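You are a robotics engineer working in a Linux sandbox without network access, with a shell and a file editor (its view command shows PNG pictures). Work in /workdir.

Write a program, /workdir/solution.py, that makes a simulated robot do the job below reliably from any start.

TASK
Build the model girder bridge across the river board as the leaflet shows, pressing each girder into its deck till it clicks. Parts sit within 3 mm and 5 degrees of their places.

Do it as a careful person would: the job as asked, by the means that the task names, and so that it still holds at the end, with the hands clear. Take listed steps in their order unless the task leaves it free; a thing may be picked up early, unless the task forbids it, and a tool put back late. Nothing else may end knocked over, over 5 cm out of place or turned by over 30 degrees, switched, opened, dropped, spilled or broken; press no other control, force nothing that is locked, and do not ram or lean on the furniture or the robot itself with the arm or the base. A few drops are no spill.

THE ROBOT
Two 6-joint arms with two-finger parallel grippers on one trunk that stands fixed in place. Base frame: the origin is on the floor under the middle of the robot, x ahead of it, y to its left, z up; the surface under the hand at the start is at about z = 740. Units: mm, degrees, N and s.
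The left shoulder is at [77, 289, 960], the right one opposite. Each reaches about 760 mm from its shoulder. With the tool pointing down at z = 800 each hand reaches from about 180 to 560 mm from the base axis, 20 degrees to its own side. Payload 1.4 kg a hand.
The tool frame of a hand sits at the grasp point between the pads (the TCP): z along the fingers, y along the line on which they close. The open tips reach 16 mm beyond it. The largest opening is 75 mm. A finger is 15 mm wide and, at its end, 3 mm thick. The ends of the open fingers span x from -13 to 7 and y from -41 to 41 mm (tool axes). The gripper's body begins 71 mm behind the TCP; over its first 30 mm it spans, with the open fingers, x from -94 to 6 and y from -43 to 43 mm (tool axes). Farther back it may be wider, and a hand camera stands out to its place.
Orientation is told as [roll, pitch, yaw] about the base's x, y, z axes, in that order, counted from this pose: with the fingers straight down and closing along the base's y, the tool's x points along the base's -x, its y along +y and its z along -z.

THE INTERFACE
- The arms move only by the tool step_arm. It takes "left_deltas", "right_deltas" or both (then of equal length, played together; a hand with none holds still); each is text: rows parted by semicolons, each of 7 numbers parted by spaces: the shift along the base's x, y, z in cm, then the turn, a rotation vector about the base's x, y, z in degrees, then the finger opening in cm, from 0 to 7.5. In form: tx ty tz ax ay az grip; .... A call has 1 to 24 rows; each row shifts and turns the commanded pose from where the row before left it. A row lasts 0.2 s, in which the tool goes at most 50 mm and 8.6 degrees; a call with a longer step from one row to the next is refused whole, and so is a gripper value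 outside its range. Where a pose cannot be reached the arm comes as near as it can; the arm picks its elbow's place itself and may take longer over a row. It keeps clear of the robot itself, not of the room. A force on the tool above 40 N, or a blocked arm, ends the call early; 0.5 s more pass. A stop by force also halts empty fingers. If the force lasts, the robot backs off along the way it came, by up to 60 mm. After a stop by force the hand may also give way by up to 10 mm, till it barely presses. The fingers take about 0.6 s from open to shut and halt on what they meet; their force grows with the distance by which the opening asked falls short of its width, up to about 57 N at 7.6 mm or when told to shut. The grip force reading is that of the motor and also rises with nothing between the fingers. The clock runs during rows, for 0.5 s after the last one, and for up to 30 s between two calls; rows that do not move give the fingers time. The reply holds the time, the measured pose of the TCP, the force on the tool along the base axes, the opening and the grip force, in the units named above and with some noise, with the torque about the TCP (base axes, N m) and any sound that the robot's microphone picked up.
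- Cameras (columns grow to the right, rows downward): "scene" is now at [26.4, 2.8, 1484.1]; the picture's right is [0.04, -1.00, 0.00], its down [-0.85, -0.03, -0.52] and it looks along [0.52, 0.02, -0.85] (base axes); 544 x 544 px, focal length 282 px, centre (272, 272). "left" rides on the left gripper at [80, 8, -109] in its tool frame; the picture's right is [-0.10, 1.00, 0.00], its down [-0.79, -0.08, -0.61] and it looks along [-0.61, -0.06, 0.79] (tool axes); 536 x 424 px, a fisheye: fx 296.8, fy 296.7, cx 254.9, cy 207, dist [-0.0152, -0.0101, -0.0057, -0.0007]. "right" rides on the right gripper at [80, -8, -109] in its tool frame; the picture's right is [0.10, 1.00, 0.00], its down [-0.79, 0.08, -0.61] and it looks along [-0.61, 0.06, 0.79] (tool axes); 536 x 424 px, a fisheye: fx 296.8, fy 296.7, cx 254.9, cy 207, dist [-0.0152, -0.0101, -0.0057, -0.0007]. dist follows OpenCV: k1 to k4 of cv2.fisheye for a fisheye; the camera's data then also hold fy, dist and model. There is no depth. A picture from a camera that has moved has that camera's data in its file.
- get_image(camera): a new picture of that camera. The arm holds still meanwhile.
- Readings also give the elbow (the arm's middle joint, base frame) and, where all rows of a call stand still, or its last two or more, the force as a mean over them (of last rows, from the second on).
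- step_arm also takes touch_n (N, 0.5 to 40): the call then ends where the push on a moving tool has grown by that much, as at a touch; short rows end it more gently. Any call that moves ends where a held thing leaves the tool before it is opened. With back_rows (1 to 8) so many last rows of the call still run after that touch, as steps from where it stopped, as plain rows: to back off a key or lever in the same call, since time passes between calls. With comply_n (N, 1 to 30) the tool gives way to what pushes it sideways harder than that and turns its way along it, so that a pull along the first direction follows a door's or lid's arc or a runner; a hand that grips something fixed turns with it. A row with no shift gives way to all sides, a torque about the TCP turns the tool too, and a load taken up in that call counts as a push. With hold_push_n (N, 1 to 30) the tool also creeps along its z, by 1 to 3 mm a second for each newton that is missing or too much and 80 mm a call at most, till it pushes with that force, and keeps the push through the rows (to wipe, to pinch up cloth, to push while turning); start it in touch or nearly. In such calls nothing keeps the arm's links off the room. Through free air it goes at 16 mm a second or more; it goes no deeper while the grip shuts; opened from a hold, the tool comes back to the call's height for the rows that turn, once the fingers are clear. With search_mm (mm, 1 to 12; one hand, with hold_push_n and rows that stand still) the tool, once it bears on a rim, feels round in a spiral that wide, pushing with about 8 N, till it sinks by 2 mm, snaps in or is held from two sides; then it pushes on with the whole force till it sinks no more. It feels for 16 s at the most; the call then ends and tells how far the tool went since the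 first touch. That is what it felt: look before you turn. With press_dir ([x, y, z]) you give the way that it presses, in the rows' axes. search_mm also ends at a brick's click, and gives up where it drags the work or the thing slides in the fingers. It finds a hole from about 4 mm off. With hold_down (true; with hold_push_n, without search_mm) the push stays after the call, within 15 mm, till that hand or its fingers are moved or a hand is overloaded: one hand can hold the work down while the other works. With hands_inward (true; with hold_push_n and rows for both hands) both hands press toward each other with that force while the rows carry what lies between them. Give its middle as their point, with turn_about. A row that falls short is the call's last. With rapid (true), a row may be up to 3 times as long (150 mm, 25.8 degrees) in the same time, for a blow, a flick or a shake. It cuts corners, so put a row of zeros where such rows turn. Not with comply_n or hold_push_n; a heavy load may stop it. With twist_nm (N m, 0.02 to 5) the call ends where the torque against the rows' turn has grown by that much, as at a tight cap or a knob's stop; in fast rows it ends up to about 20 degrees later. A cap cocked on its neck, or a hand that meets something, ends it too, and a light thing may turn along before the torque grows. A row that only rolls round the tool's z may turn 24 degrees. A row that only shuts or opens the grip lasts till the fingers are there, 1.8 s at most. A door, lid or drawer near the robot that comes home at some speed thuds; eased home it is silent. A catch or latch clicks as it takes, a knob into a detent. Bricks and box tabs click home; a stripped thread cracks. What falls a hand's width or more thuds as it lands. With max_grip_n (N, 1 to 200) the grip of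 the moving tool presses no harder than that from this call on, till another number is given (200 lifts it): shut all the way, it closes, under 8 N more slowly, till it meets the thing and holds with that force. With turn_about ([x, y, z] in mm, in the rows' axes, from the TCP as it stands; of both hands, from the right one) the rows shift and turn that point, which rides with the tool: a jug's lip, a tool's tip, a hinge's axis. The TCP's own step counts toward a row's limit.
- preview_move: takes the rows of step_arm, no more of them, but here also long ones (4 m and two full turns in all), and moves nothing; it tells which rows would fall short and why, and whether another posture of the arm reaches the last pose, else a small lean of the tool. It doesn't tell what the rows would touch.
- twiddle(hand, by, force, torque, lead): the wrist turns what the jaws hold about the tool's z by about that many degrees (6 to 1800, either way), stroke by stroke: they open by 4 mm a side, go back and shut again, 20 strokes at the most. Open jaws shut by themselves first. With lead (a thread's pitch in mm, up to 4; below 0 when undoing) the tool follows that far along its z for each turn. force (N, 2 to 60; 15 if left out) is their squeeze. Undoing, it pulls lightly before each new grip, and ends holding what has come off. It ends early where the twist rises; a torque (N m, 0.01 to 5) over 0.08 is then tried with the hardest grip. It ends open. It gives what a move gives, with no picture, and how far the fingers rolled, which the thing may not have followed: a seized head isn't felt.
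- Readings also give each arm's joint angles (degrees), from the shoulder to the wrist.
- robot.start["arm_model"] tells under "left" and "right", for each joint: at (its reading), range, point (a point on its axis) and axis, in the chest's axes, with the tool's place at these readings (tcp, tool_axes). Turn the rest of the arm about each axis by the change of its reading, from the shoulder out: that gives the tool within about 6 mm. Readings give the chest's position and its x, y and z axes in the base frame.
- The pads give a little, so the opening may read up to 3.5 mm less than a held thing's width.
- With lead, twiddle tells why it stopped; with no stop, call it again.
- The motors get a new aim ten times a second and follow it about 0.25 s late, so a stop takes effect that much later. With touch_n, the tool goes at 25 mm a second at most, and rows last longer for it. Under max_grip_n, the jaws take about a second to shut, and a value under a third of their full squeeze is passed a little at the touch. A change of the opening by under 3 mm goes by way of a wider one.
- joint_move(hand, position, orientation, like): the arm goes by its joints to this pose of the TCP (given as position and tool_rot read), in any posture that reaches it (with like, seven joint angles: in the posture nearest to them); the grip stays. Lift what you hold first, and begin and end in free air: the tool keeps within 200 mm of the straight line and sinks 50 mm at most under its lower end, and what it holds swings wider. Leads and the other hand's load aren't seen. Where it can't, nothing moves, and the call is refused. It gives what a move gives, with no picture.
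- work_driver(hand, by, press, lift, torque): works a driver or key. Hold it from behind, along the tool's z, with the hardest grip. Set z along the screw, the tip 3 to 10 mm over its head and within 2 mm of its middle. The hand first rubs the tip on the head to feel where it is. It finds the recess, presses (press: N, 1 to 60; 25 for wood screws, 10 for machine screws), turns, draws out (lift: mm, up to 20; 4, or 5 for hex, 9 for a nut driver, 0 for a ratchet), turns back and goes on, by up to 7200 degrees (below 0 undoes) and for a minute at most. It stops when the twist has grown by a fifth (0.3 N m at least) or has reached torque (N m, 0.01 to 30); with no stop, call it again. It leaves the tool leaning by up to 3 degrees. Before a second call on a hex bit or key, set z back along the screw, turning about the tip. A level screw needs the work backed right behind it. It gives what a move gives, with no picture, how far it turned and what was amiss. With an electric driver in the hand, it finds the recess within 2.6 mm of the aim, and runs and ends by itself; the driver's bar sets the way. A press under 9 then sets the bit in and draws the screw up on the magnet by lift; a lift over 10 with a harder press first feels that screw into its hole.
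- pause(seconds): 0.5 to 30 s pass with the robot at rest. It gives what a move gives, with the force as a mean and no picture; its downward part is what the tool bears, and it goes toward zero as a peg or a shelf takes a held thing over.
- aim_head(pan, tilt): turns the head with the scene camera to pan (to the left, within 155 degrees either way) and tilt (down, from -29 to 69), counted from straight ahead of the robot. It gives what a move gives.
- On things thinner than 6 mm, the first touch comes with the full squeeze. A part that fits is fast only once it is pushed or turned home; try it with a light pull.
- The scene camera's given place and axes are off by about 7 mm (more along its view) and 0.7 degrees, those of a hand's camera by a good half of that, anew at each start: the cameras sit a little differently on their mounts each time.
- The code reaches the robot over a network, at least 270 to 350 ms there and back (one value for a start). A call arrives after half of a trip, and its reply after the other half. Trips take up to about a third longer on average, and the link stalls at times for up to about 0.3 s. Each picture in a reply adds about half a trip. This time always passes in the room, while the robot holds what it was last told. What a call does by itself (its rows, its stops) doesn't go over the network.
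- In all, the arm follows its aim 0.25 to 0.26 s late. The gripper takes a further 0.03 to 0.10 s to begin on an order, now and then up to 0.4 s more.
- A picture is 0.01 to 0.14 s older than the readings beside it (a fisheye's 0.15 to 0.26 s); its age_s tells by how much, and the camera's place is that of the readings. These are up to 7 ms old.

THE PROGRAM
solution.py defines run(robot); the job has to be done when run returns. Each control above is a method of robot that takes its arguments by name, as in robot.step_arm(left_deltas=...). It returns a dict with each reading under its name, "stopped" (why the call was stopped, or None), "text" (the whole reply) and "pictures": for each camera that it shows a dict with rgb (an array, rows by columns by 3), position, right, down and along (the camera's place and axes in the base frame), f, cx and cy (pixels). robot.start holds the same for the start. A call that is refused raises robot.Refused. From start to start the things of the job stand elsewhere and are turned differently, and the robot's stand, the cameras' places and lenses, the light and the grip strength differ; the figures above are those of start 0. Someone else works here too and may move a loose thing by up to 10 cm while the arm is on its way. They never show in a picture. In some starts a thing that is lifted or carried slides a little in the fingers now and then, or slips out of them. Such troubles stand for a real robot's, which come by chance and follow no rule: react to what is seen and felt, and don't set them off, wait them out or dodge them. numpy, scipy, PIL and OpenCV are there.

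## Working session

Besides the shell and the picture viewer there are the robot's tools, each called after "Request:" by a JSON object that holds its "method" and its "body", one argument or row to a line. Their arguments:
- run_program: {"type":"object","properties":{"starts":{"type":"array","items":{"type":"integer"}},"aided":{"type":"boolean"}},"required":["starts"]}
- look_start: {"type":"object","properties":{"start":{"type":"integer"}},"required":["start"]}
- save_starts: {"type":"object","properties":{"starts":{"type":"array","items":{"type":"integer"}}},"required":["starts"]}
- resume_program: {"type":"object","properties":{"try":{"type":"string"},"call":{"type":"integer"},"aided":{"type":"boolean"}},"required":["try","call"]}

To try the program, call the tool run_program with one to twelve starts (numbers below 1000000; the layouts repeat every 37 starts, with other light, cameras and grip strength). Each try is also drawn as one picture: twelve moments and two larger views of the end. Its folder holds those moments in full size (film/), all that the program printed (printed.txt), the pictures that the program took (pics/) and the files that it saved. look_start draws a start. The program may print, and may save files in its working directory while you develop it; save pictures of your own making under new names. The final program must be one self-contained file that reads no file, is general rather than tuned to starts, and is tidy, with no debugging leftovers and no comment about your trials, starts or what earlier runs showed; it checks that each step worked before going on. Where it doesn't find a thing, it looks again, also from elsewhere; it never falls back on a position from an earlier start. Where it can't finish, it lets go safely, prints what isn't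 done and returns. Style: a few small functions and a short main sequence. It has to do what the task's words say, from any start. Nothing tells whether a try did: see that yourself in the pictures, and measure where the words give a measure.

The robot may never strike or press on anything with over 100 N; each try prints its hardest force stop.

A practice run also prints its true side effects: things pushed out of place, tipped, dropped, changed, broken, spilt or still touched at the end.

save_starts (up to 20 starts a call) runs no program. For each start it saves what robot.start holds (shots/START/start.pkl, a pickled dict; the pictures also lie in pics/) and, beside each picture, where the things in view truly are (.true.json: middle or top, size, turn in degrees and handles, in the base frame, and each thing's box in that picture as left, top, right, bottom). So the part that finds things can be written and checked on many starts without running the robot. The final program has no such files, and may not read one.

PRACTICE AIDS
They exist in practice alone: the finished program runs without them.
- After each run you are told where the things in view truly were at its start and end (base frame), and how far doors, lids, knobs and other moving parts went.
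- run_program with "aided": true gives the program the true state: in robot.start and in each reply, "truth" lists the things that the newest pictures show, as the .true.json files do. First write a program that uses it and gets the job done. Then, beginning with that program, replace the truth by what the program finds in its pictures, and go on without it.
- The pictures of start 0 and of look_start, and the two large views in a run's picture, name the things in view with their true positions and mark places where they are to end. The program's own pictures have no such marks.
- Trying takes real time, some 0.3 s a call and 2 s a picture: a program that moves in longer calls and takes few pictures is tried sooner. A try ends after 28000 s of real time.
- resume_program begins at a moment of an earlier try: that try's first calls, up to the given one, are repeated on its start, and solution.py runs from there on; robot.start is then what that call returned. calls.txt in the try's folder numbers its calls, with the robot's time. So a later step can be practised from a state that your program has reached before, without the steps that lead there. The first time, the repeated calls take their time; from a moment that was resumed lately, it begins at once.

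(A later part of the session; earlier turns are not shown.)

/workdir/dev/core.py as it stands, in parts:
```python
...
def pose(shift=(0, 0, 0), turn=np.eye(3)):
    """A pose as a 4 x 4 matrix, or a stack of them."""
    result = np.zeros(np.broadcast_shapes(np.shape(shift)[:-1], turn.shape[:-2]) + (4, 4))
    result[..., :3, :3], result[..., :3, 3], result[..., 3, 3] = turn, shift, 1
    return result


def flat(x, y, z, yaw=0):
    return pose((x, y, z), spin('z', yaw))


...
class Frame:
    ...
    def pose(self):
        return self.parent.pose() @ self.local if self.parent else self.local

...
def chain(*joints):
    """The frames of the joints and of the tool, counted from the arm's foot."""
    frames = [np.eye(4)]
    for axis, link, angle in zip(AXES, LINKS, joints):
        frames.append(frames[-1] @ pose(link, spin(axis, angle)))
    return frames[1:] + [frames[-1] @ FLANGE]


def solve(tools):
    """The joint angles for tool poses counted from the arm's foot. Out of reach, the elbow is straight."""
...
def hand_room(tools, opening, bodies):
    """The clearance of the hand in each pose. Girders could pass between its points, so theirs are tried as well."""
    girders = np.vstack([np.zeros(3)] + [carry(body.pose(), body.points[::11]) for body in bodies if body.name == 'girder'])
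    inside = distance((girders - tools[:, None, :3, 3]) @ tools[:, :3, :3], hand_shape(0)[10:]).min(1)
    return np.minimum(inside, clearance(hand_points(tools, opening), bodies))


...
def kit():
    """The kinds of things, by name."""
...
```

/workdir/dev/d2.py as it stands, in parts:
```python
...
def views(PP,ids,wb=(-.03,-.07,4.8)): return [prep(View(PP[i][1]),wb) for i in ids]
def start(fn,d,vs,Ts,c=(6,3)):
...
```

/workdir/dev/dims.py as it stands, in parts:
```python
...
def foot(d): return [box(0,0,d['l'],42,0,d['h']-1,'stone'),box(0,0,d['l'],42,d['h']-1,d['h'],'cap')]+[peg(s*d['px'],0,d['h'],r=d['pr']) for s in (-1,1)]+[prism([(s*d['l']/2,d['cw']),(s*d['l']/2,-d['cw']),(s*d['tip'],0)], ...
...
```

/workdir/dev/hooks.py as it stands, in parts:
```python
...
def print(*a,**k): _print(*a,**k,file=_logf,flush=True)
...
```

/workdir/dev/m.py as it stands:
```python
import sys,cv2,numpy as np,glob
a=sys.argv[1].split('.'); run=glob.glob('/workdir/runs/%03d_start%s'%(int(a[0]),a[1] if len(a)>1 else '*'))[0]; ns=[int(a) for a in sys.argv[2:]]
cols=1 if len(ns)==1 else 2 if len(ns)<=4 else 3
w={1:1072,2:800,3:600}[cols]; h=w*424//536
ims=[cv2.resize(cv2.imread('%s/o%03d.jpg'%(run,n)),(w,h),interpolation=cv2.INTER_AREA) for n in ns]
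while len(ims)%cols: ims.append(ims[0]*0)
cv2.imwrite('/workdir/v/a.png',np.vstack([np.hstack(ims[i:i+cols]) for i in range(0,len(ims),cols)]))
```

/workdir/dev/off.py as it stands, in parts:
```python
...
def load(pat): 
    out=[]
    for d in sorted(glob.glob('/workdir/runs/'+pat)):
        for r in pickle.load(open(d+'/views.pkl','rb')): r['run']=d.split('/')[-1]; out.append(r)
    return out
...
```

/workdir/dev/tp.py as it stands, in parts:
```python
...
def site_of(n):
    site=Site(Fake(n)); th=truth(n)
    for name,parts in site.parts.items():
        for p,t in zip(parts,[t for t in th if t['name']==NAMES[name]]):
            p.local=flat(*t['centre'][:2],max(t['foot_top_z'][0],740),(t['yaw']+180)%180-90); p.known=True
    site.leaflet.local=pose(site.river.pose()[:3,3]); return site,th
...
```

```bash
cd /workdir && grep -n -A14 '== install pier' runs/023_start1/log.txt | head -30 | cut -c1-250; grep -n 'TEXT\|STOP' runs/023_start5/log.txt | grep -v "\['stops so far[^,]*, the hardest at [0-9]* N'\]" | cut -c1-330 | head -12; python - <<'EOF'
import pickle,json
s=pickle.load(open('shots/0/start.pkl','rb'))
print([ (j['range']) for j in s['arm_model']['left']['joints']] if 'joints' in s['arm_model']['left'] else s['arm_model']['left'])
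import sys; sys.path.insert(0,'dev')
for n in range(37):
    th={}
    for c in ['scene','left','right']:
        for t in json.load(open(f'/workdir/shots/{n}/pics/000_{c}.true.json'))['things']: th[(t['name'],tuple(t['centre']))]=t
    g=lambda name:[tuple(int(v) for v in t['centre'][:2]) for t in th.values() if t['name']==name]
    print(n,g('river board'),'br',g('top bracing'),'rack',g('girder board'),'mas',g('stone abutment'),g('pointed pier footing'),g('stone pier'))
EOF
```

```text
237:== install pier [0 0 40] call 236 t 449.4 cpu 85
238-  take pier left 177 3.9 [18 0 25] [0 -0.9 -0.3] [0 0.3 -0.9]
239-  swing left 237 at [359.1 291.1 817.6] miss [1.6 0.7 -2.4 -0.1 -0.4 0.2] q [-6 20 29 48 20 -99]
240-  #238 pier ok 0.74/40 0.74/41 0.31/-10 0.26/-20 0.18/-33 0.32/-14 0.75/41 0.75/41 0.75/42 d[-2.3 0.5 0 -0.1 -0.1 0.2] err[1.5 8.7 -0.4 0.6]
241-  move left 240 calls 2 miss [0.1 -0.2 0.2 0 0 0]
242-  #241 pier ok 0.74/44 0.74/44 0.74/44 d[-0.7 0.2 0.1 0 0.1 0.1] err[1.5 8.8 -0.3 0.6]
243-  move left 242 calls 1 miss [1.1 -0.5 0.3 0 0 0]
244-  #243 pier ok 0.66/33 0.66/33 0.65/32 d[-0.1 0.1 0.3 -0.1 -0.1 0] err[1.4 8.8 -0.2 0.5]
245-  move left 244 calls 1 miss [-0.1 0.5 0.5 -0.1 0 0.1]
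246-  #247 pier ok 0.68/29 0.68/30 0.68/30 d[0.7 -0.1 -0.1 0 -0.1 0.1] err[0.7 8.9 -0.6 0.8]
247-   STOP 248 stopped in row 9 (left hand): the held thing left the tool; the commanded pose is now the measured one
248-   TEXT 248 ['heard: thud, thud', 'stopped in row 9 (left hand): the held thing left the tool; the commanded pose is now the measured one']
249-Trying again: the left arm was stopped in row 9 (left hand): the held thing left the tool; the commanded pose is now the measured one.
250-   TRUTH [([331.0, 100.0, 27.0], -87.0, 69)]
251-  swing right 255 at [270 -440 975] miss [0.8 -0.8 -0.9 -0.1 -0.1 0.3] q [-35 3 12 73 -2 -2]
--
256:== install pier [0 0 40] call 257 t 494.0 cpu 94
257-  swing left 258 at [382.8 291.8 930.8] miss [-1.5 -0.3 -2.2 -0.2 0.4 -0.2] q [-3 14 8 59 0 -2]
258-  #259 river board ok 0.55/208 0.55/207 0.55/206 d[-0.3 1 -0.8 0 0.2 0.1] err[2.5 8.3 0.8 0.8]
259-  #259 pier NO 0.24/-10 0.24/-11 0.20/-15 0.23/-10 0.31/-6 0.13/-19 d[0 0 0 0 0 0] err
260-  swing left 260 at [287.8 291.8 930.8] miss [-0.2 -0.1 1.1 0.1 -0.3 0.4] q [-3 -6 31 57 0 -3]
261-  #261 river board ok 0.56/158 0.56/157 0.56/157 d[-2.2 -2 -1.7 0 0.2 -0.2] err[2.6 8.2 0.8 0.9]
262-  #261 pier NO 0.32/-11 0.33/-10 0.28/-15 0.34/-9 0.11/-23 0.08/-35 d[0 0 0 0 0 0] err
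263-  swing left 262 at [383 204.6 930.8] miss [1.3 -0.1 0.6 -0.1 -0.3 -0.5] q [-17 18 5 60 0 -2]
264-  #263 river board ok 0.61/233 0.62/233 0.62/234 d[-1 -0.2 -1.3 0.1 0.1 -0.1] err[2.6 8.1 0.8 0.9]
265-  #263 pier NO 0.14/-29 0.22/-16 0.11/-30 0.21/-20 0.07/-15 0.22/-14 d[0 0 0 0 0 0] err
266-  swing left 264 at [289 209.8 930.8] miss [-0.9 -0.6 1.8 -0.1 -0.2 0.2] q [-22 -1 27 57 0 -2]
267-  #265 river board ok 0.60/96 0.60/95 0.60/96 d[-1.5 0.2 -1.5 0 0.2 0] err[2.6 8.1 0.8 0.9]
268-  #265 pier NO 0.11/-23 0.07/-29 0.31/-11 0.08/-31 0.15/-15 0.10/-25 d[0 0 0 0 0 0] err
269-  swing left 266 at [387.3 379.7 930.8] miss [1.8 1.3 -0.5 0.1 0.2 0.2] q [12 17 6 59 0 -2]
287:   TEXT 284 ['right hand out of reach, approached as far as the arm can: row 13 (row 13: joint 4 at its end (1 is at the shoulder); short by 14.0 mm and 2.0 degrees)']
296:   STOP 295 stopped in row 4 (left hand): the held thing left the tool; the commanded pose is now the measured one
297:   TEXT 295 ['stopped in row 4 (left hand): the held thing left the tool; the commanded pose is now the measured one']
348:   TEXT 343 ['left hand out of reach, approached as far as the arm can: row 9 (row 9: joint 4 at its end (1 is at the shoulder); short by 11.0 mm and 1.0 degrees)']
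359:   TEXT 357 ['right hand out of reach, approached as far as the arm can: row 23 (row 23: joint 4 at its end (1 is at the shoulder); short by 9.0 mm and 2.0 degrees)']
360:   TEXT 358 ['right hand out of reach, approached as far as the arm can: row 2 (row 2: joint 4 at its end (1 is at the shoulder); short by 5.0 mm and 3.0 degrees)']
361:   TEXT 359 ['right hand out of reach, approached as far as the arm can: row 1 (row 1: joint 4 at its end (1 is at the shoulder); short by 10.0 mm and 1.0 degrees)']
368:   TEXT 366 ['right hand out of reach, approached as far as the arm can: row 2 (row 2: joint 4 at its end (1 is at the shoulder); short by 8.0 mm and 1.0 degrees)']
369:   TEXT 367 ['right hand out of reach, approached as far as the arm can: row 1 (row 1: joint 4 at its end (1 is at the shoulder); short by 6.0 mm and 3.0 degrees)']
382:   STOP 376 stopped in row 5 (right hand): the force on the tool passed its limit at 40 N (the readings are from after the stop); the commanded pose is now the measured one
383:   TEXT 376 ['stops so far: 1, the hardest at 40 N', 'stopped in row 5 (right hand): the force on the tool passed its limit at 40 N (the readings are from after the stop); the commanded pose is now the measured one']
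393:   STOP 381 stopped in row 2 (right hand): the force on the tool passed its limit at 40 N (the readings are from after the stop); the commanded pose is now the measured one
{'at': [32.81, 18.92, 0.0, 86.43, 74.45, 90.29, 32.53], 'range': [[-148.0, 173.0], [-88.0, 118.0], [0.0, 0.0], [2.0, 175.0], [-88.0, 88.0], [2.0, 178.0], [-118.0, 118.0]], 'point': [[60.0, 300.0, -40.9], [76.8, 289.1, 0.0], [76.8, 289.1, 0.0], [148.8, 242.7, 249.7], [360.7, 106.1, 242.7], [394.1, 84.6, 168.9], [361.1, 106.1, 133.4]], 'axis': [[0.0, 0.0, -1.0], [0.5419, 0.8404, 0.0], [0.0, 0.0, 0.0], [0.5419, 0.8404, 0.0], [0.5419, 0.8404, 0.0], [0.8404, -0.5419, 0.0035], [-0.0056, -0.0023, 1.0]], 'slides': [False, False, False, False, False, False, False], 'tcp': [317.8, 106.6, 2.2], 'tool_axes': [[-1.0, 0.005, -0.0056], [0.005, 1.0, 0.0023], [0.0056, 0.0023, -1.0]]}
0 [(565, 21)] br [(342, -45), (342, 105)] rack [(518, -373)] mas [(323, 352), (625, 528)] [(455, 352)] [(392, 484)]
1 [(635, 35)] br [(392, -45), (392, 105)] rack [(564, -329)] mas [(429, 312), (374, 420)] [(505, 470)] [(355, 322)]
2 [(472, 133)] br [(242, 55), (242, 205)] rack [(405, -247)] mas [(349, 590), (559, 604)] [(210, 412)] [(288, 396)]
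3 [(579, -77)] br [(342, -145), (342, 5)] rack [(523, -451)] mas [(687, 215), (654, 383)] [(372, 300)] [(407, 183)]
4 [(452, -23)] br [(197, -94), (198, 56)] rack [(376, -381)] mas [(409, 295), (573, 371)] [(221, 416)] [(320, 427)]
5 [(594, -20)] br [(342, -95), (342, 55)] rack [(528, -374)] mas [(473, 492), (398, 307)] [(299, 284)] [(679, 266)]
6 [(570, 80)] br [(342, 5), (342, 155)] rack [(524, -306)] mas [(507, 456), (676, 568)] [(359, 538)] [(385, 376)]
7 [(579, 24)] br [(342, -45), (342, 105)] rack [(517, -350)] mas [(312, 381), (391, 492)] [(466, 383)] [(621, 406)]
8 [(597, 74)] br [(343, 1), (340, 151)] rack [(522, -307)] mas [(369, 338), (599, 526)] [(496, 505)] [(365, 421)]
9 [(647, -81)] br [(392, -145), (392, 5)] rack [(560, -454)] mas [(512, 218), (650, 429)] [(413, 348)] [(365, 196)]
10 [(589, 32)] br [(352, -48), (347, 101)] rack [(519, -373)] mas [(717, 489), (467, 450)] [(571, 308)] [(408, 294)]
11 [(594, 17)] br [(341, -49), (336, 101)] rack [(515, -349)] mas [(658, 436), (505, 315)] [(514, 503)] [(684, 329)]
12 [(498, 137)] br [(242, 55), (242, 205)] rack [(424, -274)] mas [(402, 429), (562, 499)] [(373, 557)] [(222, 494)]
13 [(501, -14)] br [(242, -95), (242, 55)] rack [(423, -387)] mas [(293, 438), (476, 437)] [(463, 283)] [(589, 339)]
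14 [(583, -14)] br [(350, -98), (347, 52)] rack [(516, -383)] mas [(324, 379), (664, 290)] [(436, 319)] [(567, 482)]
15 [(483, 79)] br [(242, 5), (242, 155)] rack [(410, -325)] mas [(467, 418), (552, 580)] [(293, 331)] [(218, 471)]
16 [(584, -23)] br [(342, -95), (342, 55)] rack [(517, -399)] mas [(677, 277), (539, 442)] [(371, 456)] [(419, 259)]
17 [(591, -12)] br [(336, -92), (342, 58)] rack [(523, -409)] mas [(641, 490), (402, 422)] [(389, 279)] [(548, 495)]
18 [(488, -24)] br [(264, -98), (255, 52)] rack [(422, -393)] mas [(452, 248), (523, 480)] [(275, 410)] [(494, 368)]
19 [(589, -78)] br [(344, -151), (331, -2)] rack [(526, -426)] mas [(578, 284), (494, 235)] [(593, 419)] [(381, 189)]
20 [(587, 40)] br [(342, -45), (342, 105)] rack [(518, -371)] mas [(661, 412), (563, 468)] [(463, 391)] [(361, 334)]
21 [(638, 34)] br [(406, -39), (413, 110)] rack [(565, -332)] mas [(376, 326), (673, 439)] [(566, 326)] [(536, 430)]
22 [(530, 75)] br [(290, 1), (288, 151)] rack [(461, -291)] mas [(517, 373), (337, 451)] [(414, 391)] [(377, 568)]
23 [(482, -33)] br [(242, -95), (242, 55)] rack [(422, -388)] mas [(385, 443), (606, 403)] [(375, 303)] [(259, 391)]
24 [(626, 29)] br [(392, -45), (392, 105)] rack [(569, -357)] mas [(711, 394), (389, 339)] [(524, 394)] [(381, 442)]
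25 [(581, 78)] br [(342, 5), (342, 155)] rack [(530, -310)] mas [(677, 363), (402, 500)] [(556, 423)] [(328, 350)]
26 [(584, 139)] br [(356, 47), (343, 196)] rack [(522, -237)] mas [(417, 476), (619, 514)] [(492, 470)] [(478, 640)]
27 [(570, -72)] br [(343, -143), (339, 7)] rack [(512, -446)] mas [(515, 431), (575, 278)] [(477, 240)] [(401, 338)]
28 [(570, 130)] br [(342, 55), (342, 205)] rack [(506, -235)] mas [(470, 422), (688, 493)] [(375, 562)] [(389, 396)]
29 [(600, -6)] br [(342, -95), (342, 55)] rack [(529, -393)] mas [(576, 318), (617, 418)] [(341, 346)] [(657, 278)]
30 [(551, -30)] br [(292, -95), (292, 55)] rack [(477, -416)] mas [(632, 259), (521, 454)] [(500, 254)] [(380, 361)]
31 [(589, 78)] br [(342, 5), (342, 155)] rack [(513, -307)] mas [(343, 352), (581, 497)] [(398, 476)] [(591, 421)]
32 [(600, -66)] br [(342, -145), (342, 5)] rack [(506, -472)] mas [(664, 323), (534, 303)] [(475, 270)] [(682, 224)]
33 [(564, -19)] br [(342, -95), (342, 55)] rack [(528, -402)] mas [(616, 360), (572, 455)] [(355, 307)] [(365, 401)]
34 [(604, 79)] br [(366, 4), (361, 154)] rack [(517, -327)] mas [(573, 371), (689, 456)] [(479, 530)] [(317, 392)]
35 [(594, -20)] br [(354, -95), (351, 55)] rack [(508, -399)] mas [(593, 330), (532, 445)] [(400, 424)] [(402, 268)]
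36 [(531, 134)] br [(292, 55), (292, 205)] rack [(458, -273)] mas [(458, 601), (593, 548)] [(340, 383)] [(362, 548)]
```

```bash
cd /workdir/dev && cat > t4.py <<'EOF'
from core import *
import pickle
np.set_printoptions(precision=0,suppress=True,linewidth=200)
V={v['no']:v for v in pickle.load(open('../runs/023_start1/views.pkl','rb'))}
v=V[247]; K=kit()['pier']; foot=pose((60,300,960))
R=[P for n,P in v['bodies'] if n=='river board'][0]; print(R[:3,3],v['joints'])
print([(t['name'],t['centre'],t['yaw']) for t in v['truth']])
for t in (0,180):
    goal=solve(inv(foot)@R@flat(0,0,71,t)@K.grasps[177]); print(goal)
    for s in np.linspace(0,1,11):
        q=v['joints']+(goal-v['joints'])*s; print('  ',(foot@chain(*q)[-1])[:3,3])
EOF
python t4.py; cd ..; python dev/m.py 23.1 238 247 259 261
```

```text
[556.  43. 740.] [ -2.  22.  32.  40.  20. -95.]
[('river board', [554.0, 35.0, 755.0], -87.0), ('stone abutment', [565.0, -147.0, 793.0], -86.0), ('stone abutment', [543.0, 216.0, 793.0], 94.0), ('pointed pier footing', [554.0, 34.0, 774.0], 93.0), ('stone pier', [356.0, 322.0, 789.0], 2.0), ('top bracing', [363.0, -50.0, 757.0], -86.0), ('top bracing', [355.0, 100.0, 757.0], -87.0), ('bridge deck', [450.0, -78.0, 760.0], -86.0), ('bridge deck', [439.0, 138.0, 760.0], -87.0), ('lattice girder', [490.0, -319.0, 787.0], -98.0), ('lattice girder', [540.0, -326.0, 787.0], -98.0), ('lattice girder', [589.0, -332.0, 787.0], -98.0), ('lattice girder', [639.0, -339.0, 787.0], -98.0), ('masonry board', [545.0, 370.0, 743.0], -90.0), ('deck board', [399.0, 27.0, 746.0], -87.0), ('girder board', [564.0, -329.0, 750.0], -98.0)]
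[-25.  78. -76. 106. -10. 152.]
   [356. 303. 796.]
   [369. 283. 806.]
   [381. 270. 817.]
   [397. 261. 828.]
   [417. 253. 837.]
   [440. 242. 841.]
   [465. 225. 841.]
   [487. 200. 838.]
   [502. 166. 832.]
   [506. 126. 827.]
   [498.  83. 824.]
[-30.  63. -50.  60.  11. -32.]
   [356. 303. 796.]
   [388. 283. 802.]
   [417. 261. 808.]
   [443. 237. 814.]
   [466. 211. 819.]
   [486. 185. 824.]
   [502. 157. 829.]
   [515. 128. 833.]
   [525.  99. 837.]
   [531.  70. 840.]
   [534.  41. 843.]
```

View /workdir/v/a.png

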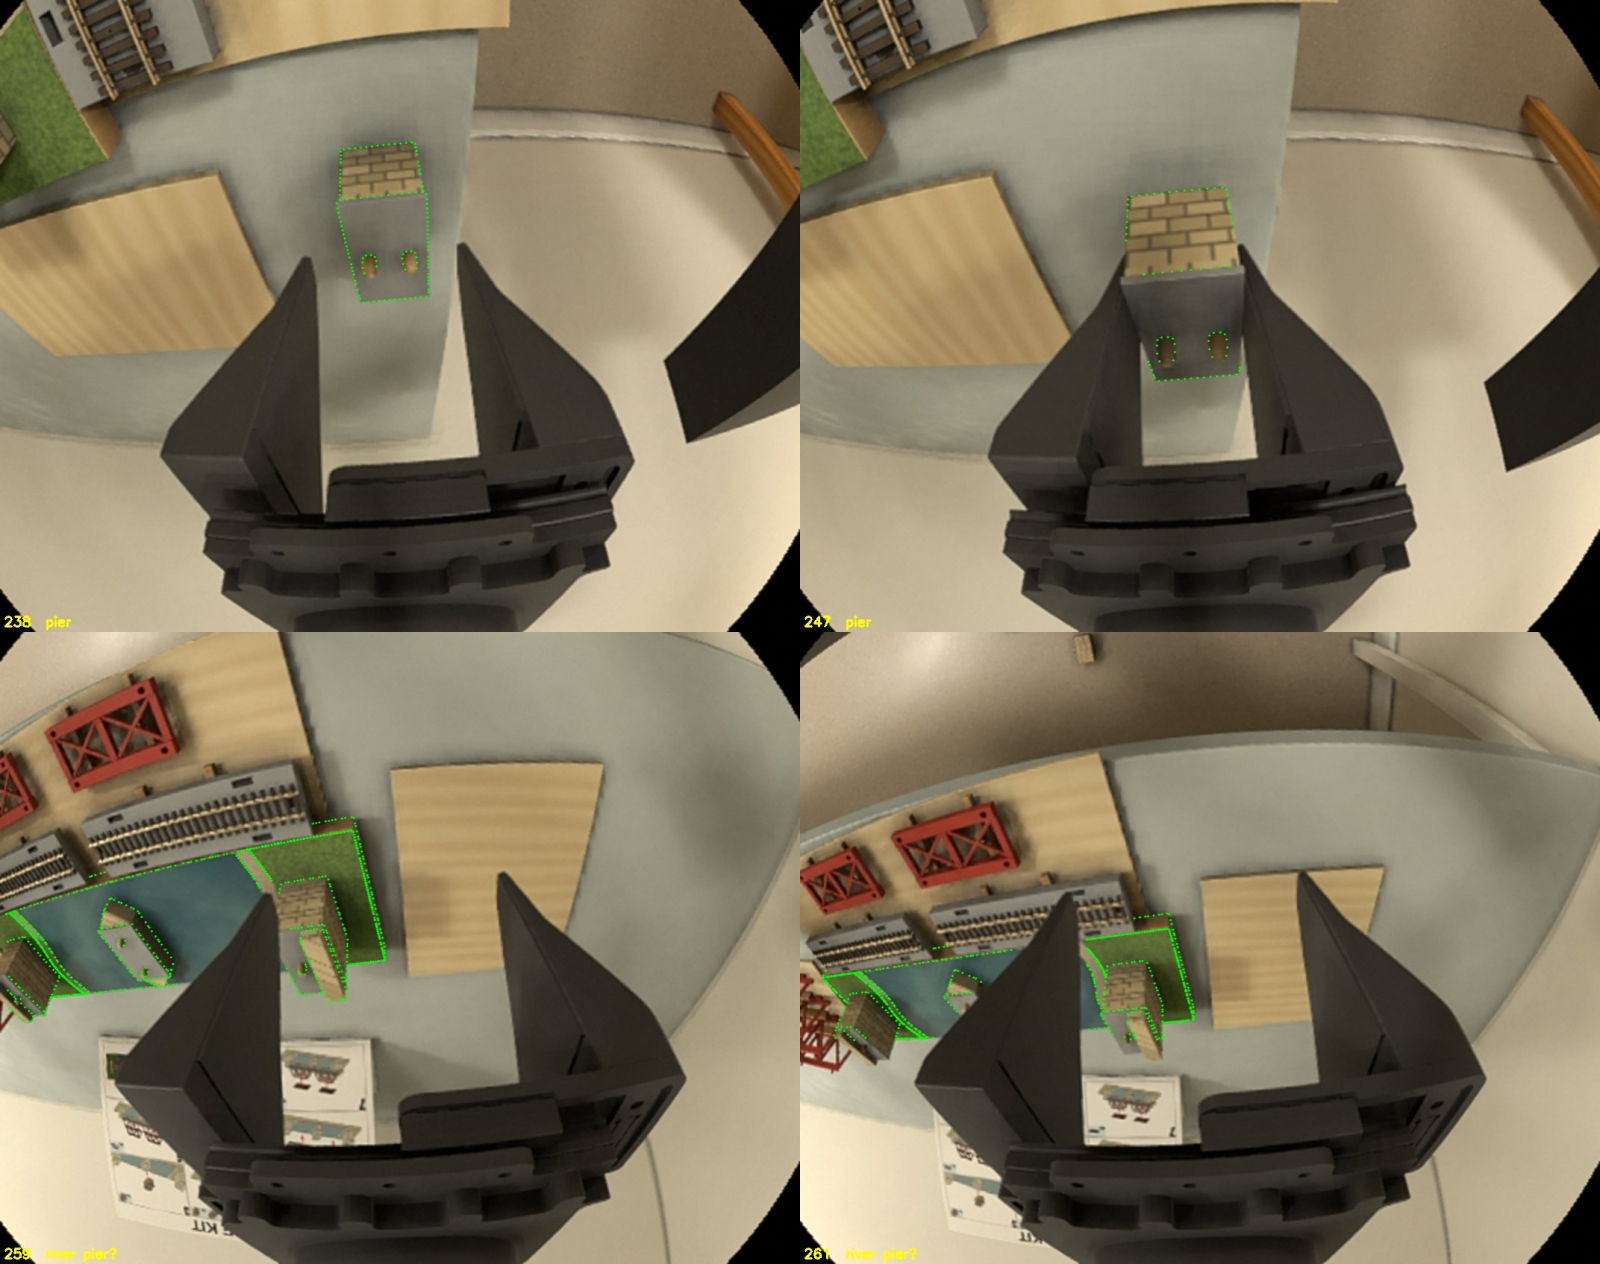

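```bash
cd /workdir && grep -h '  move' runs/02[23]*/log.txt | awk '{print $5}' | sort | uniq -c; grep -h '  move' runs/02[23]*/log.txt | grep 'calls 5' | cut -c1-80 | head -40; grep -l preview runs/*/solution.py | head; grep -rh -i -m3 'preview\|would fall' runs/00*/printed.txt runs/00*/log.txt runs/01*/printed.txt 2>/dev/null | head
```

```text
    385 1
     65 2
     13 3
      4 4
      5 5
      1 return
  move left 231 calls 5 miss [0.1 -1.3 1.5 -0.7 -0.7 -0.3]
  move left 340 calls 5 miss [0.3 -0.6 1 -0.1 0 0.1]
  move left 432 calls 5 miss [1 -3.3 -2.1 -0.7 -0.4 -0.1]
  move left 438 calls 5 miss [1 -3.7 -2.1 -0.8 0 0.1]
  move right 30 calls 5 miss [1.5 0.6 2.4 0.1 -0.1 -0.1]
runs/011_start18/solution.py
(np.float64(170.0), np.float64(150.0), np.float64(770.0), np.float64(-20.0), np.float64(0.0)) left hand would fall short: row 1 (row 1: the arm would meet the robot's body; short by 28.0 mm and 3.0 degrees; no clear posture reaches the last pose from here; it does with the tool turned by [13.0, 27.0, 0.0] degrees about the base axes)
(np.float64(170.0), np.float64(350.0), np.float64(850.0), np.float64(25.0), np.float64(90.0)) left hand would fall short: row 1 (row 1: the arm would meet the robot's body; short by 41.0 mm and 22.0 degrees; no clear posture reaches the last pose from here)
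(np.float64(200.0), np.float64(350.0), np.float64(850.0), np.float64(25.0), np.float64(90.0)) left hand would fall short: row 1 (row 1: the arm would meet the robot's body; short by 9.0 mm and 5.0 degrees; no clear posture reaches the last pose from here)
```

```bash
cd /workdir && grep -n -B8 -A8 preview runs/011_start18/solution.py | tail -40; cut -c1-260 runs/011_start18/printed.txt | head -40; cat runs/011_start18/calls.txt | head -5
```

```text
1041-    site=Site(robot)
1042-    for a in site.arms: park(a)
1043-    arm=site.arms[1]; out=[]
1044-    arm.swing(flat(330,330,950,0)@pose(turn=DOWN))
1045-    for x,y,z,lean,turn in grid((170,200,230,260,290,320),(150,350,520),(770,850,930),(-20,0,25),(0,90)):
1046-        T=pose((x,y,z),spin('yz',[-lean,np.degrees(np.arctan2(y-300,x-60))*.5+turn])@DOWN)
1047-        if arm.margin(T)<0: continue
1048-        g=gap(arm.pose(),T)/(10,10,10,1,1,1)
1049:        r=robot.r.preview_move(left_deltas=' '.join('%.3f'%v for v in g)+' 7.5')
1050-        out.append((x,y,z,lean,turn,T,arm.joints_for(T),r['text']))
1051-    _pk.dump(out,open('prev.pkl','wb'))
1052-    for o in out[::25]: print(o[:5],o[7])
  swing right 1 at [ 270. -440.  975.] miss [ 1.2  -0.2  -1.2   0.2   0.11  0.2 ] q [-34.   5.  10.  75.  -0.   1.]
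  swing left 2 at [330. 330. 950.] miss [ 0.8  1.  -0.5 -0.   0.   0.2] q [ 5. 10. 11. 70.  0.  5.]
(np.float64(170.0), np.float64(150.0), np.float64(770.0), np.float64(-20.0), np.float64(0.0)) left hand would fall short: row 1 (row 1: the arm would meet the robot's body; short by 28.0 mm and 3.0 degrees; no clear posture reaches the last pose from here; it 
(np.float64(170.0), np.float64(350.0), np.float64(850.0), np.float64(25.0), np.float64(90.0)) left hand would fall short: row 1 (row 1: the arm would meet the robot's body; short by 41.0 mm and 22.0 degrees; no clear posture reaches the last pose from here)
(np.float64(200.0), np.float64(150.0), np.float64(770.0), np.float64(-20.0), np.float64(0.0)) every row is in reach
(np.float64(200.0), np.float64(350.0), np.float64(850.0), np.float64(25.0), np.float64(90.0)) left hand would fall short: row 1 (row 1: the arm would meet the robot's body; short by 9.0 mm and 5.0 degrees; no clear posture reaches the last pose from here)
(np.float64(230.0), np.float64(150.0), np.float64(770.0), np.float64(-20.0), np.float64(0.0)) every row is in reach
(np.float64(230.0), np.float64(350.0), np.float64(850.0), np.float64(25.0), np.float64(0.0)) left hand would fall short: row 1 (row 1: the arm would meet the robot's body; short by 35.0 mm and 7.0 degrees; no clear posture reaches the last pose from here; it d
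(np.float64(230.0), np.float64(520.0), np.float64(930.0), np.float64(25.0), np.float64(90.0)) every row is in reach
(np.float64(260.0), np.float64(350.0), np.float64(850.0), np.float64(0.0), np.float64(90.0)) every row is in reach
(np.float64(260.0), np.float64(520.0), np.float64(930.0), np.float64(25.0), np.float64(90.0)) every row is in reach
(np.float64(290.0), np.float64(350.0), np.float64(850.0), np.float64(-20.0), np.float64(0.0)) every row is in reach
(np.float64(290.0), np.float64(520.0), np.float64(930.0), np.float64(0.0), np.float64(0.0)) every row is in reach
(np.float64(320.0), np.float64(350.0), np.float64(770.0), np.float64(25.0), np.float64(0.0)) every row is in reach
(np.float64(320.0), np.float64(520.0), np.float64(850.0), np.float64(25.0), np.float64(90.0)) every row is in reach
calls 2 t 6.7 cpu 2
right [0. 0. 0. 0. 0. 0.] [0. 0. 0. 0. 0. 0. 0. 0. 0. 0. 0. 0. 0. 0. 0. 0. 0. 0.] [0. 0. 0. 0. 0. 0.]
left [0. 0. 0. 0. 0. 0.] [0. 0. 0. 0. 0. 0. 0. 0. 0. 0. 0. 0. 0. 0. 0. 0. 0. 0.] [0. 0. 0. 0. 0. 0.]
1 4.5 s step_arm
2 6.7 s step_arm
3 7.1 s preview_move
4 7.5 s preview_move
5 7.9 s preview_move
```

```bash
cd /workdir/dev && cat > t5.py <<'EOF'
from tp import *
out=pickle.load(open('../runs/011_start18/prev.pkl','rb'))
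site,th=site_of(18); rows=[]
for x,y,z,lean,turn,T,q,text in out:
    r=hand_room(T[None],75,[site.stand])[0]
    if r<30 or 'short' in text: rows.append((round(r),x,y,z,lean,turn,q.round(),text[35:120]))
for r in sorted(rows,key=lambda r:r[0]): 
    if r[0]>-12: print(*r)
EOF
python t5.py
```

```text
-11 170.0 350.0 930.0 0.0 90.0 [ 43. -31.  48.  72.  -0. -59.] 
-10 200.0 350.0 850.0 25.0 90.0 [  8. -22.  62.  51.  25. -92.] row 1: the arm would meet the robot's body; short by 9.0 mm and 5.0 degrees; no clear
-8 170.0 350.0 930.0 25.0 90.0 [ 10. -35.  50.  77.  25. -93.] row 1: the arm would meet the robot's body; short by 8.0 mm and 5.0 degrees; no clear
-8 200.0 150.0 850.0 -20.0 90.0 [-18.  -6.  58.  39. -20. -85.] row 1: the arm would meet the robot's body; short by 9.0 mm and 3.0 degrees; no clear
-7 170.0 520.0 770.0 25.0 0.0 [ 68.   8.  63.  -2. -14.  33.] 
-6 200.0 150.0 850.0 25.0 0.0 [-51. -21.  63.  25.  11. -25.] row 1: the arm would meet the robot's body; short by 64.0 mm and 9.0 degrees; another
-5 200.0 150.0 770.0 -20.0 0.0 [-39.  34.  32.  44.  -5. -15.] 
-5 200.0 350.0 770.0 -20.0 0.0 [16. 27. 45. 38.  2.  6.] 
-5 260.0 150.0 770.0 0.0 0.0 [-34.  24.  39.  27.  -0. -16.] 
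-5 260.0 350.0 770.0 0.0 0.0 [13. 17. 50. 23.  0.  6.] 
-2 200.0 520.0 770.0 25.0 0.0 [ 61.  11.  60.  -2. -13.  30.] 
-2 230.0 150.0 850.0 25.0 0.0 [-45. -15.  59.  23.  10. -22.] 
-2 260.0 150.0 850.0 25.0 0.0 [-39.  -9.  55.  21.   9. -19.] 
-2 290.0 150.0 850.0 25.0 0.0 [-35.  -4.  50.  20.   8. -17.] 
-2 290.0 350.0 850.0 25.0 0.0 [ 13. -14.  58.  20.  -3.   6.] 
-1 260.0 350.0 930.0 25.0 0.0 [ 15. -28.  48.  46.  -3.   7.] 
0 230.0 150.0 770.0 -20.0 0.0 [-35.  37.  26.  47.  -5. -14.] 
1 170.0 520.0 850.0 25.0 0.0 [ 68.  -9.  54.  24. -14.  33.] 
2 230.0 350.0 770.0 -20.0 0.0 [13. 31. 38. 41.  2.  5.] 
2 230.0 350.0 850.0 0.0 0.0 [15. -3. 49. 44.  0.  7.] 
3 170.0 150.0 930.0 25.0 0.0 [-59. -32.  49.  51.  13. -29.] 
4 230.0 520.0 770.0 25.0 0.0 [ 55.  14.  56.  -2. -12.  27.] 
6 200.0 520.0 850.0 25.0 0.0 [ 61.  -6.  52.  22. -13.  30.] 
6 230.0 350.0 770.0 -20.0 90.0 [ 43.  21.  56.  26. -16. -53.] row 1: the arm would meet the robot's body; short by 8.0 mm and 4.0 degrees; no clear
7 200.0 150.0 930.0 25.0 0.0 [-51. -27.  47.  48.  11. -25.] 
7 230.0 350.0 850.0 -20.0 90.0 [ 43.   3.  50.  49. -16. -53.] 
8 200.0 150.0 850.0 0.0 0.0 [-43.   3.  43.  44.  -0. -19.] 
8 200.0 350.0 850.0 -20.0 0.0 [16. 12. 41. 57.  2.  6.] 
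9 230.0 150.0 770.0 0.0 90.0 [ -30.   12.   58.   21.   -0. -100.] 
9 230.0 350.0 770.0 0.0 90.0 [ 30.   7.  64.  19.  -0. -68.] row 1: the arm would meet the robot's body; short by 7.0 mm and 3.0 degrees; no clear
9 230.0 520.0 850.0 25.0 0.0 [ 55.  -2.  48.  21. -12.  27.] 
9 260.0 520.0 770.0 25.0 0.0 [ 50.  17.  52.  -1. -11.  24.] 
10 230.0 150.0 850.0 0.0 90.0 [ -30.   -4.   50.   44.   -0. -100.] 
10 230.0 350.0 850.0 0.0 90.0 [ 30. -10.  55.  45.  -0. -68.] 
10 320.0 150.0 770.0 25.0 0.0 [-32.  17.  52.  -3.   7. -15.] 
10 320.0 350.0 770.0 25.0 0.0 [12. 11. 61. -6. -3.  6.] 
12 200.0 150.0 850.0 -20.0 0.0 [-39.  21.  28.  60.  -5. -15.] 
12 200.0 350.0 930.0 -20.0 90.0 [ 50. -11.  43.  72. -15. -48.] 
12 230.0 150.0 930.0 25.0 0.0 [-45. -22.  44.  45.  10. -22.] 
13 170.0 520.0 770.0 -20.0 0.0 [55. 39. 22. 48.  8. 22.] 
13 170.0 520.0 770.0 -20.0 90.0 [ 79.  34.  30.  40. -13. -41.] 
13 170.0 520.0 770.0 25.0 90.0 [ 57.  11.  57.  10.  22. -62.] 
13 200.0 520.0 770.0 -20.0 0.0 [50. 41. 17. 50.  7. 20.] 
13 200.0 520.0 770.0 -20.0 90.0 [ 73.  36.  27.  41. -14. -44.] 
13 200.0 520.0 770.0 25.0 90.0 [ 51.  14.  53.  12.  23. -65.] 
13 230.0 150.0 770.0 -20.0 90.0 [-16.  18.  59.  15. -20. -85.] 
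13 230.0 350.0 770.0 25.0 90.0 [  7.   4.  66.  21.  25. -92.] row 1: the arm would meet the robot's body; short by 4.0 mm and 2.0 degrees; no clear
13 230.0 350.0 850.0 25.0 90.0 [  7. -14.  57.  48.  25. -92.] 
13 230.0 520.0 770.0 -20.0 0.0 [46. 44. 11. 54.  7. 18.] 
13 230.0 520.0 770.0 -20.0 90.0 [ 68.  37.  24.  42. -15. -47.] 
13 230.0 520.0 770.0 25.0 90.0 [ 46.  18.  48.  15.  23. -68.] 
13 260.0 150.0 770.0 -20.0 0.0 [-32.  41.  18.  50.  -5. -12.] 
13 260.0 150.0 770.0 -20.0 90.0 [-14.  22.  53.  17. -20. -85.] 
13 260.0 350.0 770.0 -20.0 0.0 [12. 35. 30. 45.  2.  4.] 
13 260.0 350.0 770.0 -20.0 90.0 [ 38.  24.  50.  27. -17. -57.] 
13 260.0 350.0 770.0 25.0 90.0 [  6.   9.  60.  22.  25. -92.] 
13 260.0 520.0 770.0 -20.0 0.0 [42. 48.  4. 57.  6. 17.] 
13 260.0 520.0 770.0 -20.0 90.0 [ 63.  40.  20.  44. -15. -49.] 
13 260.0 520.0 770.0 25.0 90.0 [ 42.  21.  43.  18.  24. -70.] 
13 290.0 150.0 770.0 -20.0 0.0 [-29.  45.  11.  54.  -4. -11.] 
13 290.0 150.0 770.0 -20.0 90.0 [-12.  25.  47.  20. -20. -85.] 
13 290.0 150.0 770.0 25.0 90.0 [ -39.   25.   37.   38.   23. -114.] 
13 290.0 350.0 770.0 -20.0 0.0 [10. 39. 22. 49.  1.  4.] 
13 290.0 350.0 770.0 -20.0 90.0 [ 34.  27.  44.  29. -18. -61.] 
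13 290.0 350.0 770.0 25.0 90.0 [  5.  14.  53.  23.  25. -91.] 
13 290.0 520.0 770.0 -20.0 0.0 [39. 52. -4. 61.  6. 16.] 
13 290.0 520.0 770.0 -20.0 90.0 [ 58.  42.  15.  45. -16. -52.] 
13 290.0 520.0 770.0 25.0 0.0 [ 46.  20.  47.   0. -10.  22.] 
13 290.0 520.0 770.0 25.0 90.0 [ 38.  25.  37.  21.  24. -72.] 
13 320.0 150.0 770.0 -20.0 0.0 [-26.  49.   2.  59.  -4. -11.] 
13 320.0 150.0 770.0 -20.0 90.0 [-11.  29.  40.  23. -20. -86.] 
13 320.0 150.0 770.0 25.0 90.0 [ -35.   28.   31.   40.   23. -112.] 
13 320.0 350.0 770.0 -20.0 0.0 [ 9. 44. 13. 54.  1.  4.] 
13 320.0 350.0 770.0 -20.0 90.0 [ 31.  30.  37.  31. -18. -64.] 
13 320.0 350.0 770.0 25.0 90.0 [  4.  19.  46.  26.  25. -91.] 
13 320.0 520.0 770.0 -20.0 0.0 [ 36.  56. -13.  66.   5.  15.] 
13 320.0 520.0 770.0 -20.0 90.0 [ 54.  45.   9.  48. -16. -54.] 
13 320.0 520.0 770.0 25.0 0.0 [42. 23. 42.  2. -9. 20.] 
13 320.0 520.0 770.0 25.0 90.0 [ 35.  28.  31.  24.  24. -73.] 
14 170.0 520.0 770.0 0.0 0.0 [59. 23. 41. 26.  0. 27.] 
14 170.0 520.0 770.0 0.0 90.0 [ 71.  21.  44.  25.  -0. -50.] 
14 200.0 520.0 770.0 0.0 0.0 [53. 25. 37. 28.  0. 25.] 
14 200.0 520.0 770.0 0.0 90.0 [ 65.  23.  41.  26.  -0. -53.] 
14 230.0 520.0 770.0 0.0 0.0 [49. 28. 32. 30.  0. 23.] 
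14 230.0 520.0 770.0 0.0 90.0 [ 60.  25.  37.  28.  -0. -56.] 
14 260.0 150.0 770.0 0.0 90.0 [-27.  16.  52.  22.  -0. -98.] 
14 260.0 350.0 770.0 0.0 90.0 [ 26.  12.  58.  21.  -0. -71.] 
14 260.0 520.0 770.0 0.0 0.0 [45. 31. 27. 32.  0. 21.] 
14 260.0 520.0 770.0 0.0 90.0 [ 55.  28.  32.  30.  -0. -59.] 
14 260.0 520.0 850.0 25.0 0.0 [ 50.   2.  44.  21. -11.  24.] 
14 290.0 150.0 770.0 0.0 0.0 [-31.  28.  32.  30.  -0. -14.] 
14 290.0 150.0 770.0 0.0 90.0 [-24.  20.  46.  24.  -0. -97.] 
14 290.0 350.0 770.0 0.0 0.0 [11. 22. 42. 26.  0.  5.] 
14 290.0 350.0 770.0 0.0 90.0 [ 23.  16.  51.  23.  -0. -74.] 
14 290.0 520.0 770.0 0.0 0.0 [41. 35. 20. 35.  0. 19.] 
14 290.0 520.0 770.0 0.0 90.0 [ 51.  31.  27.  32.  -0. -61.] 
14 320.0 150.0 770.0 0.0 0.0 [-28.  32.  25.  33.  -0. -13.] 
14 320.0 150.0 770.0 0.0 90.0 [-22.  24.  39.  27.  -0. -97.] 
14 320.0 350.0 770.0 0.0 0.0 [10. 27. 35. 29.  0.  5.] 
14 320.0 350.0 770.0 0.0 90.0 [ 20.  21.  44.  25.  -0. -75.] 
14 320.0 520.0 770.0 0.0 0.0 [38. 38. 14. 38.  0. 18.] 
14 320.0 520.0 770.0 0.0 90.0 [ 47.  34.  21.  35.  -0. -63.] 
16 200.0 350.0 930.0 0.0 90.0 [ 35. -24.  45.  69.  -0. -65.] 
16 230.0 150.0 850.0 -20.0 90.0 [-16.  -0.  53.  39. -20. -85.] 
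16 260.0 150.0 930.0 25.0 0.0 [-39. -17.  41.  42.   9. -19.] 
17 290.0 350.0 930.0 25.0 0.0 [ 13. -21.  44.  42.  -3.   6.] 
18 290.0 520.0 850.0 25.0 0.0 [ 46.   6.  40.  21. -10.  22.] 
20 170.0 150.0 930.0 -20.0 0.0 [-45.   9.  23.  77.  -6. -17.] 
20 170.0 150.0 930.0 -20.0 90.0 [-22. -21.  49.  64. -20. -85.] 
20 170.0 350.0 930.0 -20.0 0.0 [19. -3. 36. 77.  2.  6.] 
20 200.0 150.0 930.0 -20.0 90.0 [-18. -16.  45.  62. -20. -85.] 
20 200.0 350.0 930.0 25.0 90.0 [  8. -28.  46.  73.  25. -92.] 
21 170.0 150.0 930.0 0.0 0.0 [-49.  -9.  34.  65.  -0. -22.] 
21 170.0 150.0 930.0 0.0 90.0 [ -40.  -22.   44.   68.   -0. -104.] 
21 170.0 350.0 930.0 0.0 0.0 [ 21. -24.  45.  69.   0.   9.] 
21 200.0 150.0 930.0 0.0 0.0 [-43.  -4.  30.  64.  -0. -19.] 
21 200.0 150.0 930.0 0.0 90.0 [ -35.  -17.   40.   67.   -0. -101.] 
22 200.0 150.0 930.0 -20.0 0.0 [-39.  14.  18.  78.  -5. -15.] 
22 320.0 150.0 850.0 25.0 0.0 [-32.   2.  45.  19.   7. -15.] 
22 320.0 350.0 850.0 25.0 0.0 [12. -6. 53. 19. -3.  6.] 
24 200.0 350.0 930.0 -20.0 0.0 [16.  3. 30. 77.  2.  6.] 
25 200.0 350.0 930.0 0.0 0.0 [ 17. -17.  40.  67.   0.   8.] 
27 230.0 150.0 850.0 0.0 0.0 [-38.   7.  38.  45.  -0. -17.] 
28 170.0 520.0 850.0 25.0 90.0 [ 57.  -4.  49.  34.  22. -62.] 
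28 230.0 150.0 930.0 -20.0 90.0 [-16. -10.  41.  61. -20. -85.] 
28 230.0 150.0 930.0 0.0 90.0 [ -30.  -11.   36.   65.   -0. -100.] 
28 230.0 350.0 930.0 25.0 90.0 [  7. -21.  42.  69.  25. -92.] 
29 230.0 350.0 930.0 -20.0 90.0 [ 43.  -7.  38.  70. -16. -53.] 
29 230.0 350.0 930.0 0.0 90.0 [ 30. -18.  41.  67.  -0. -68.] 
30 200.0 520.0 850.0 25.0 90.0 [ 51.  -0.  45.  35.  23. -65.] 
```

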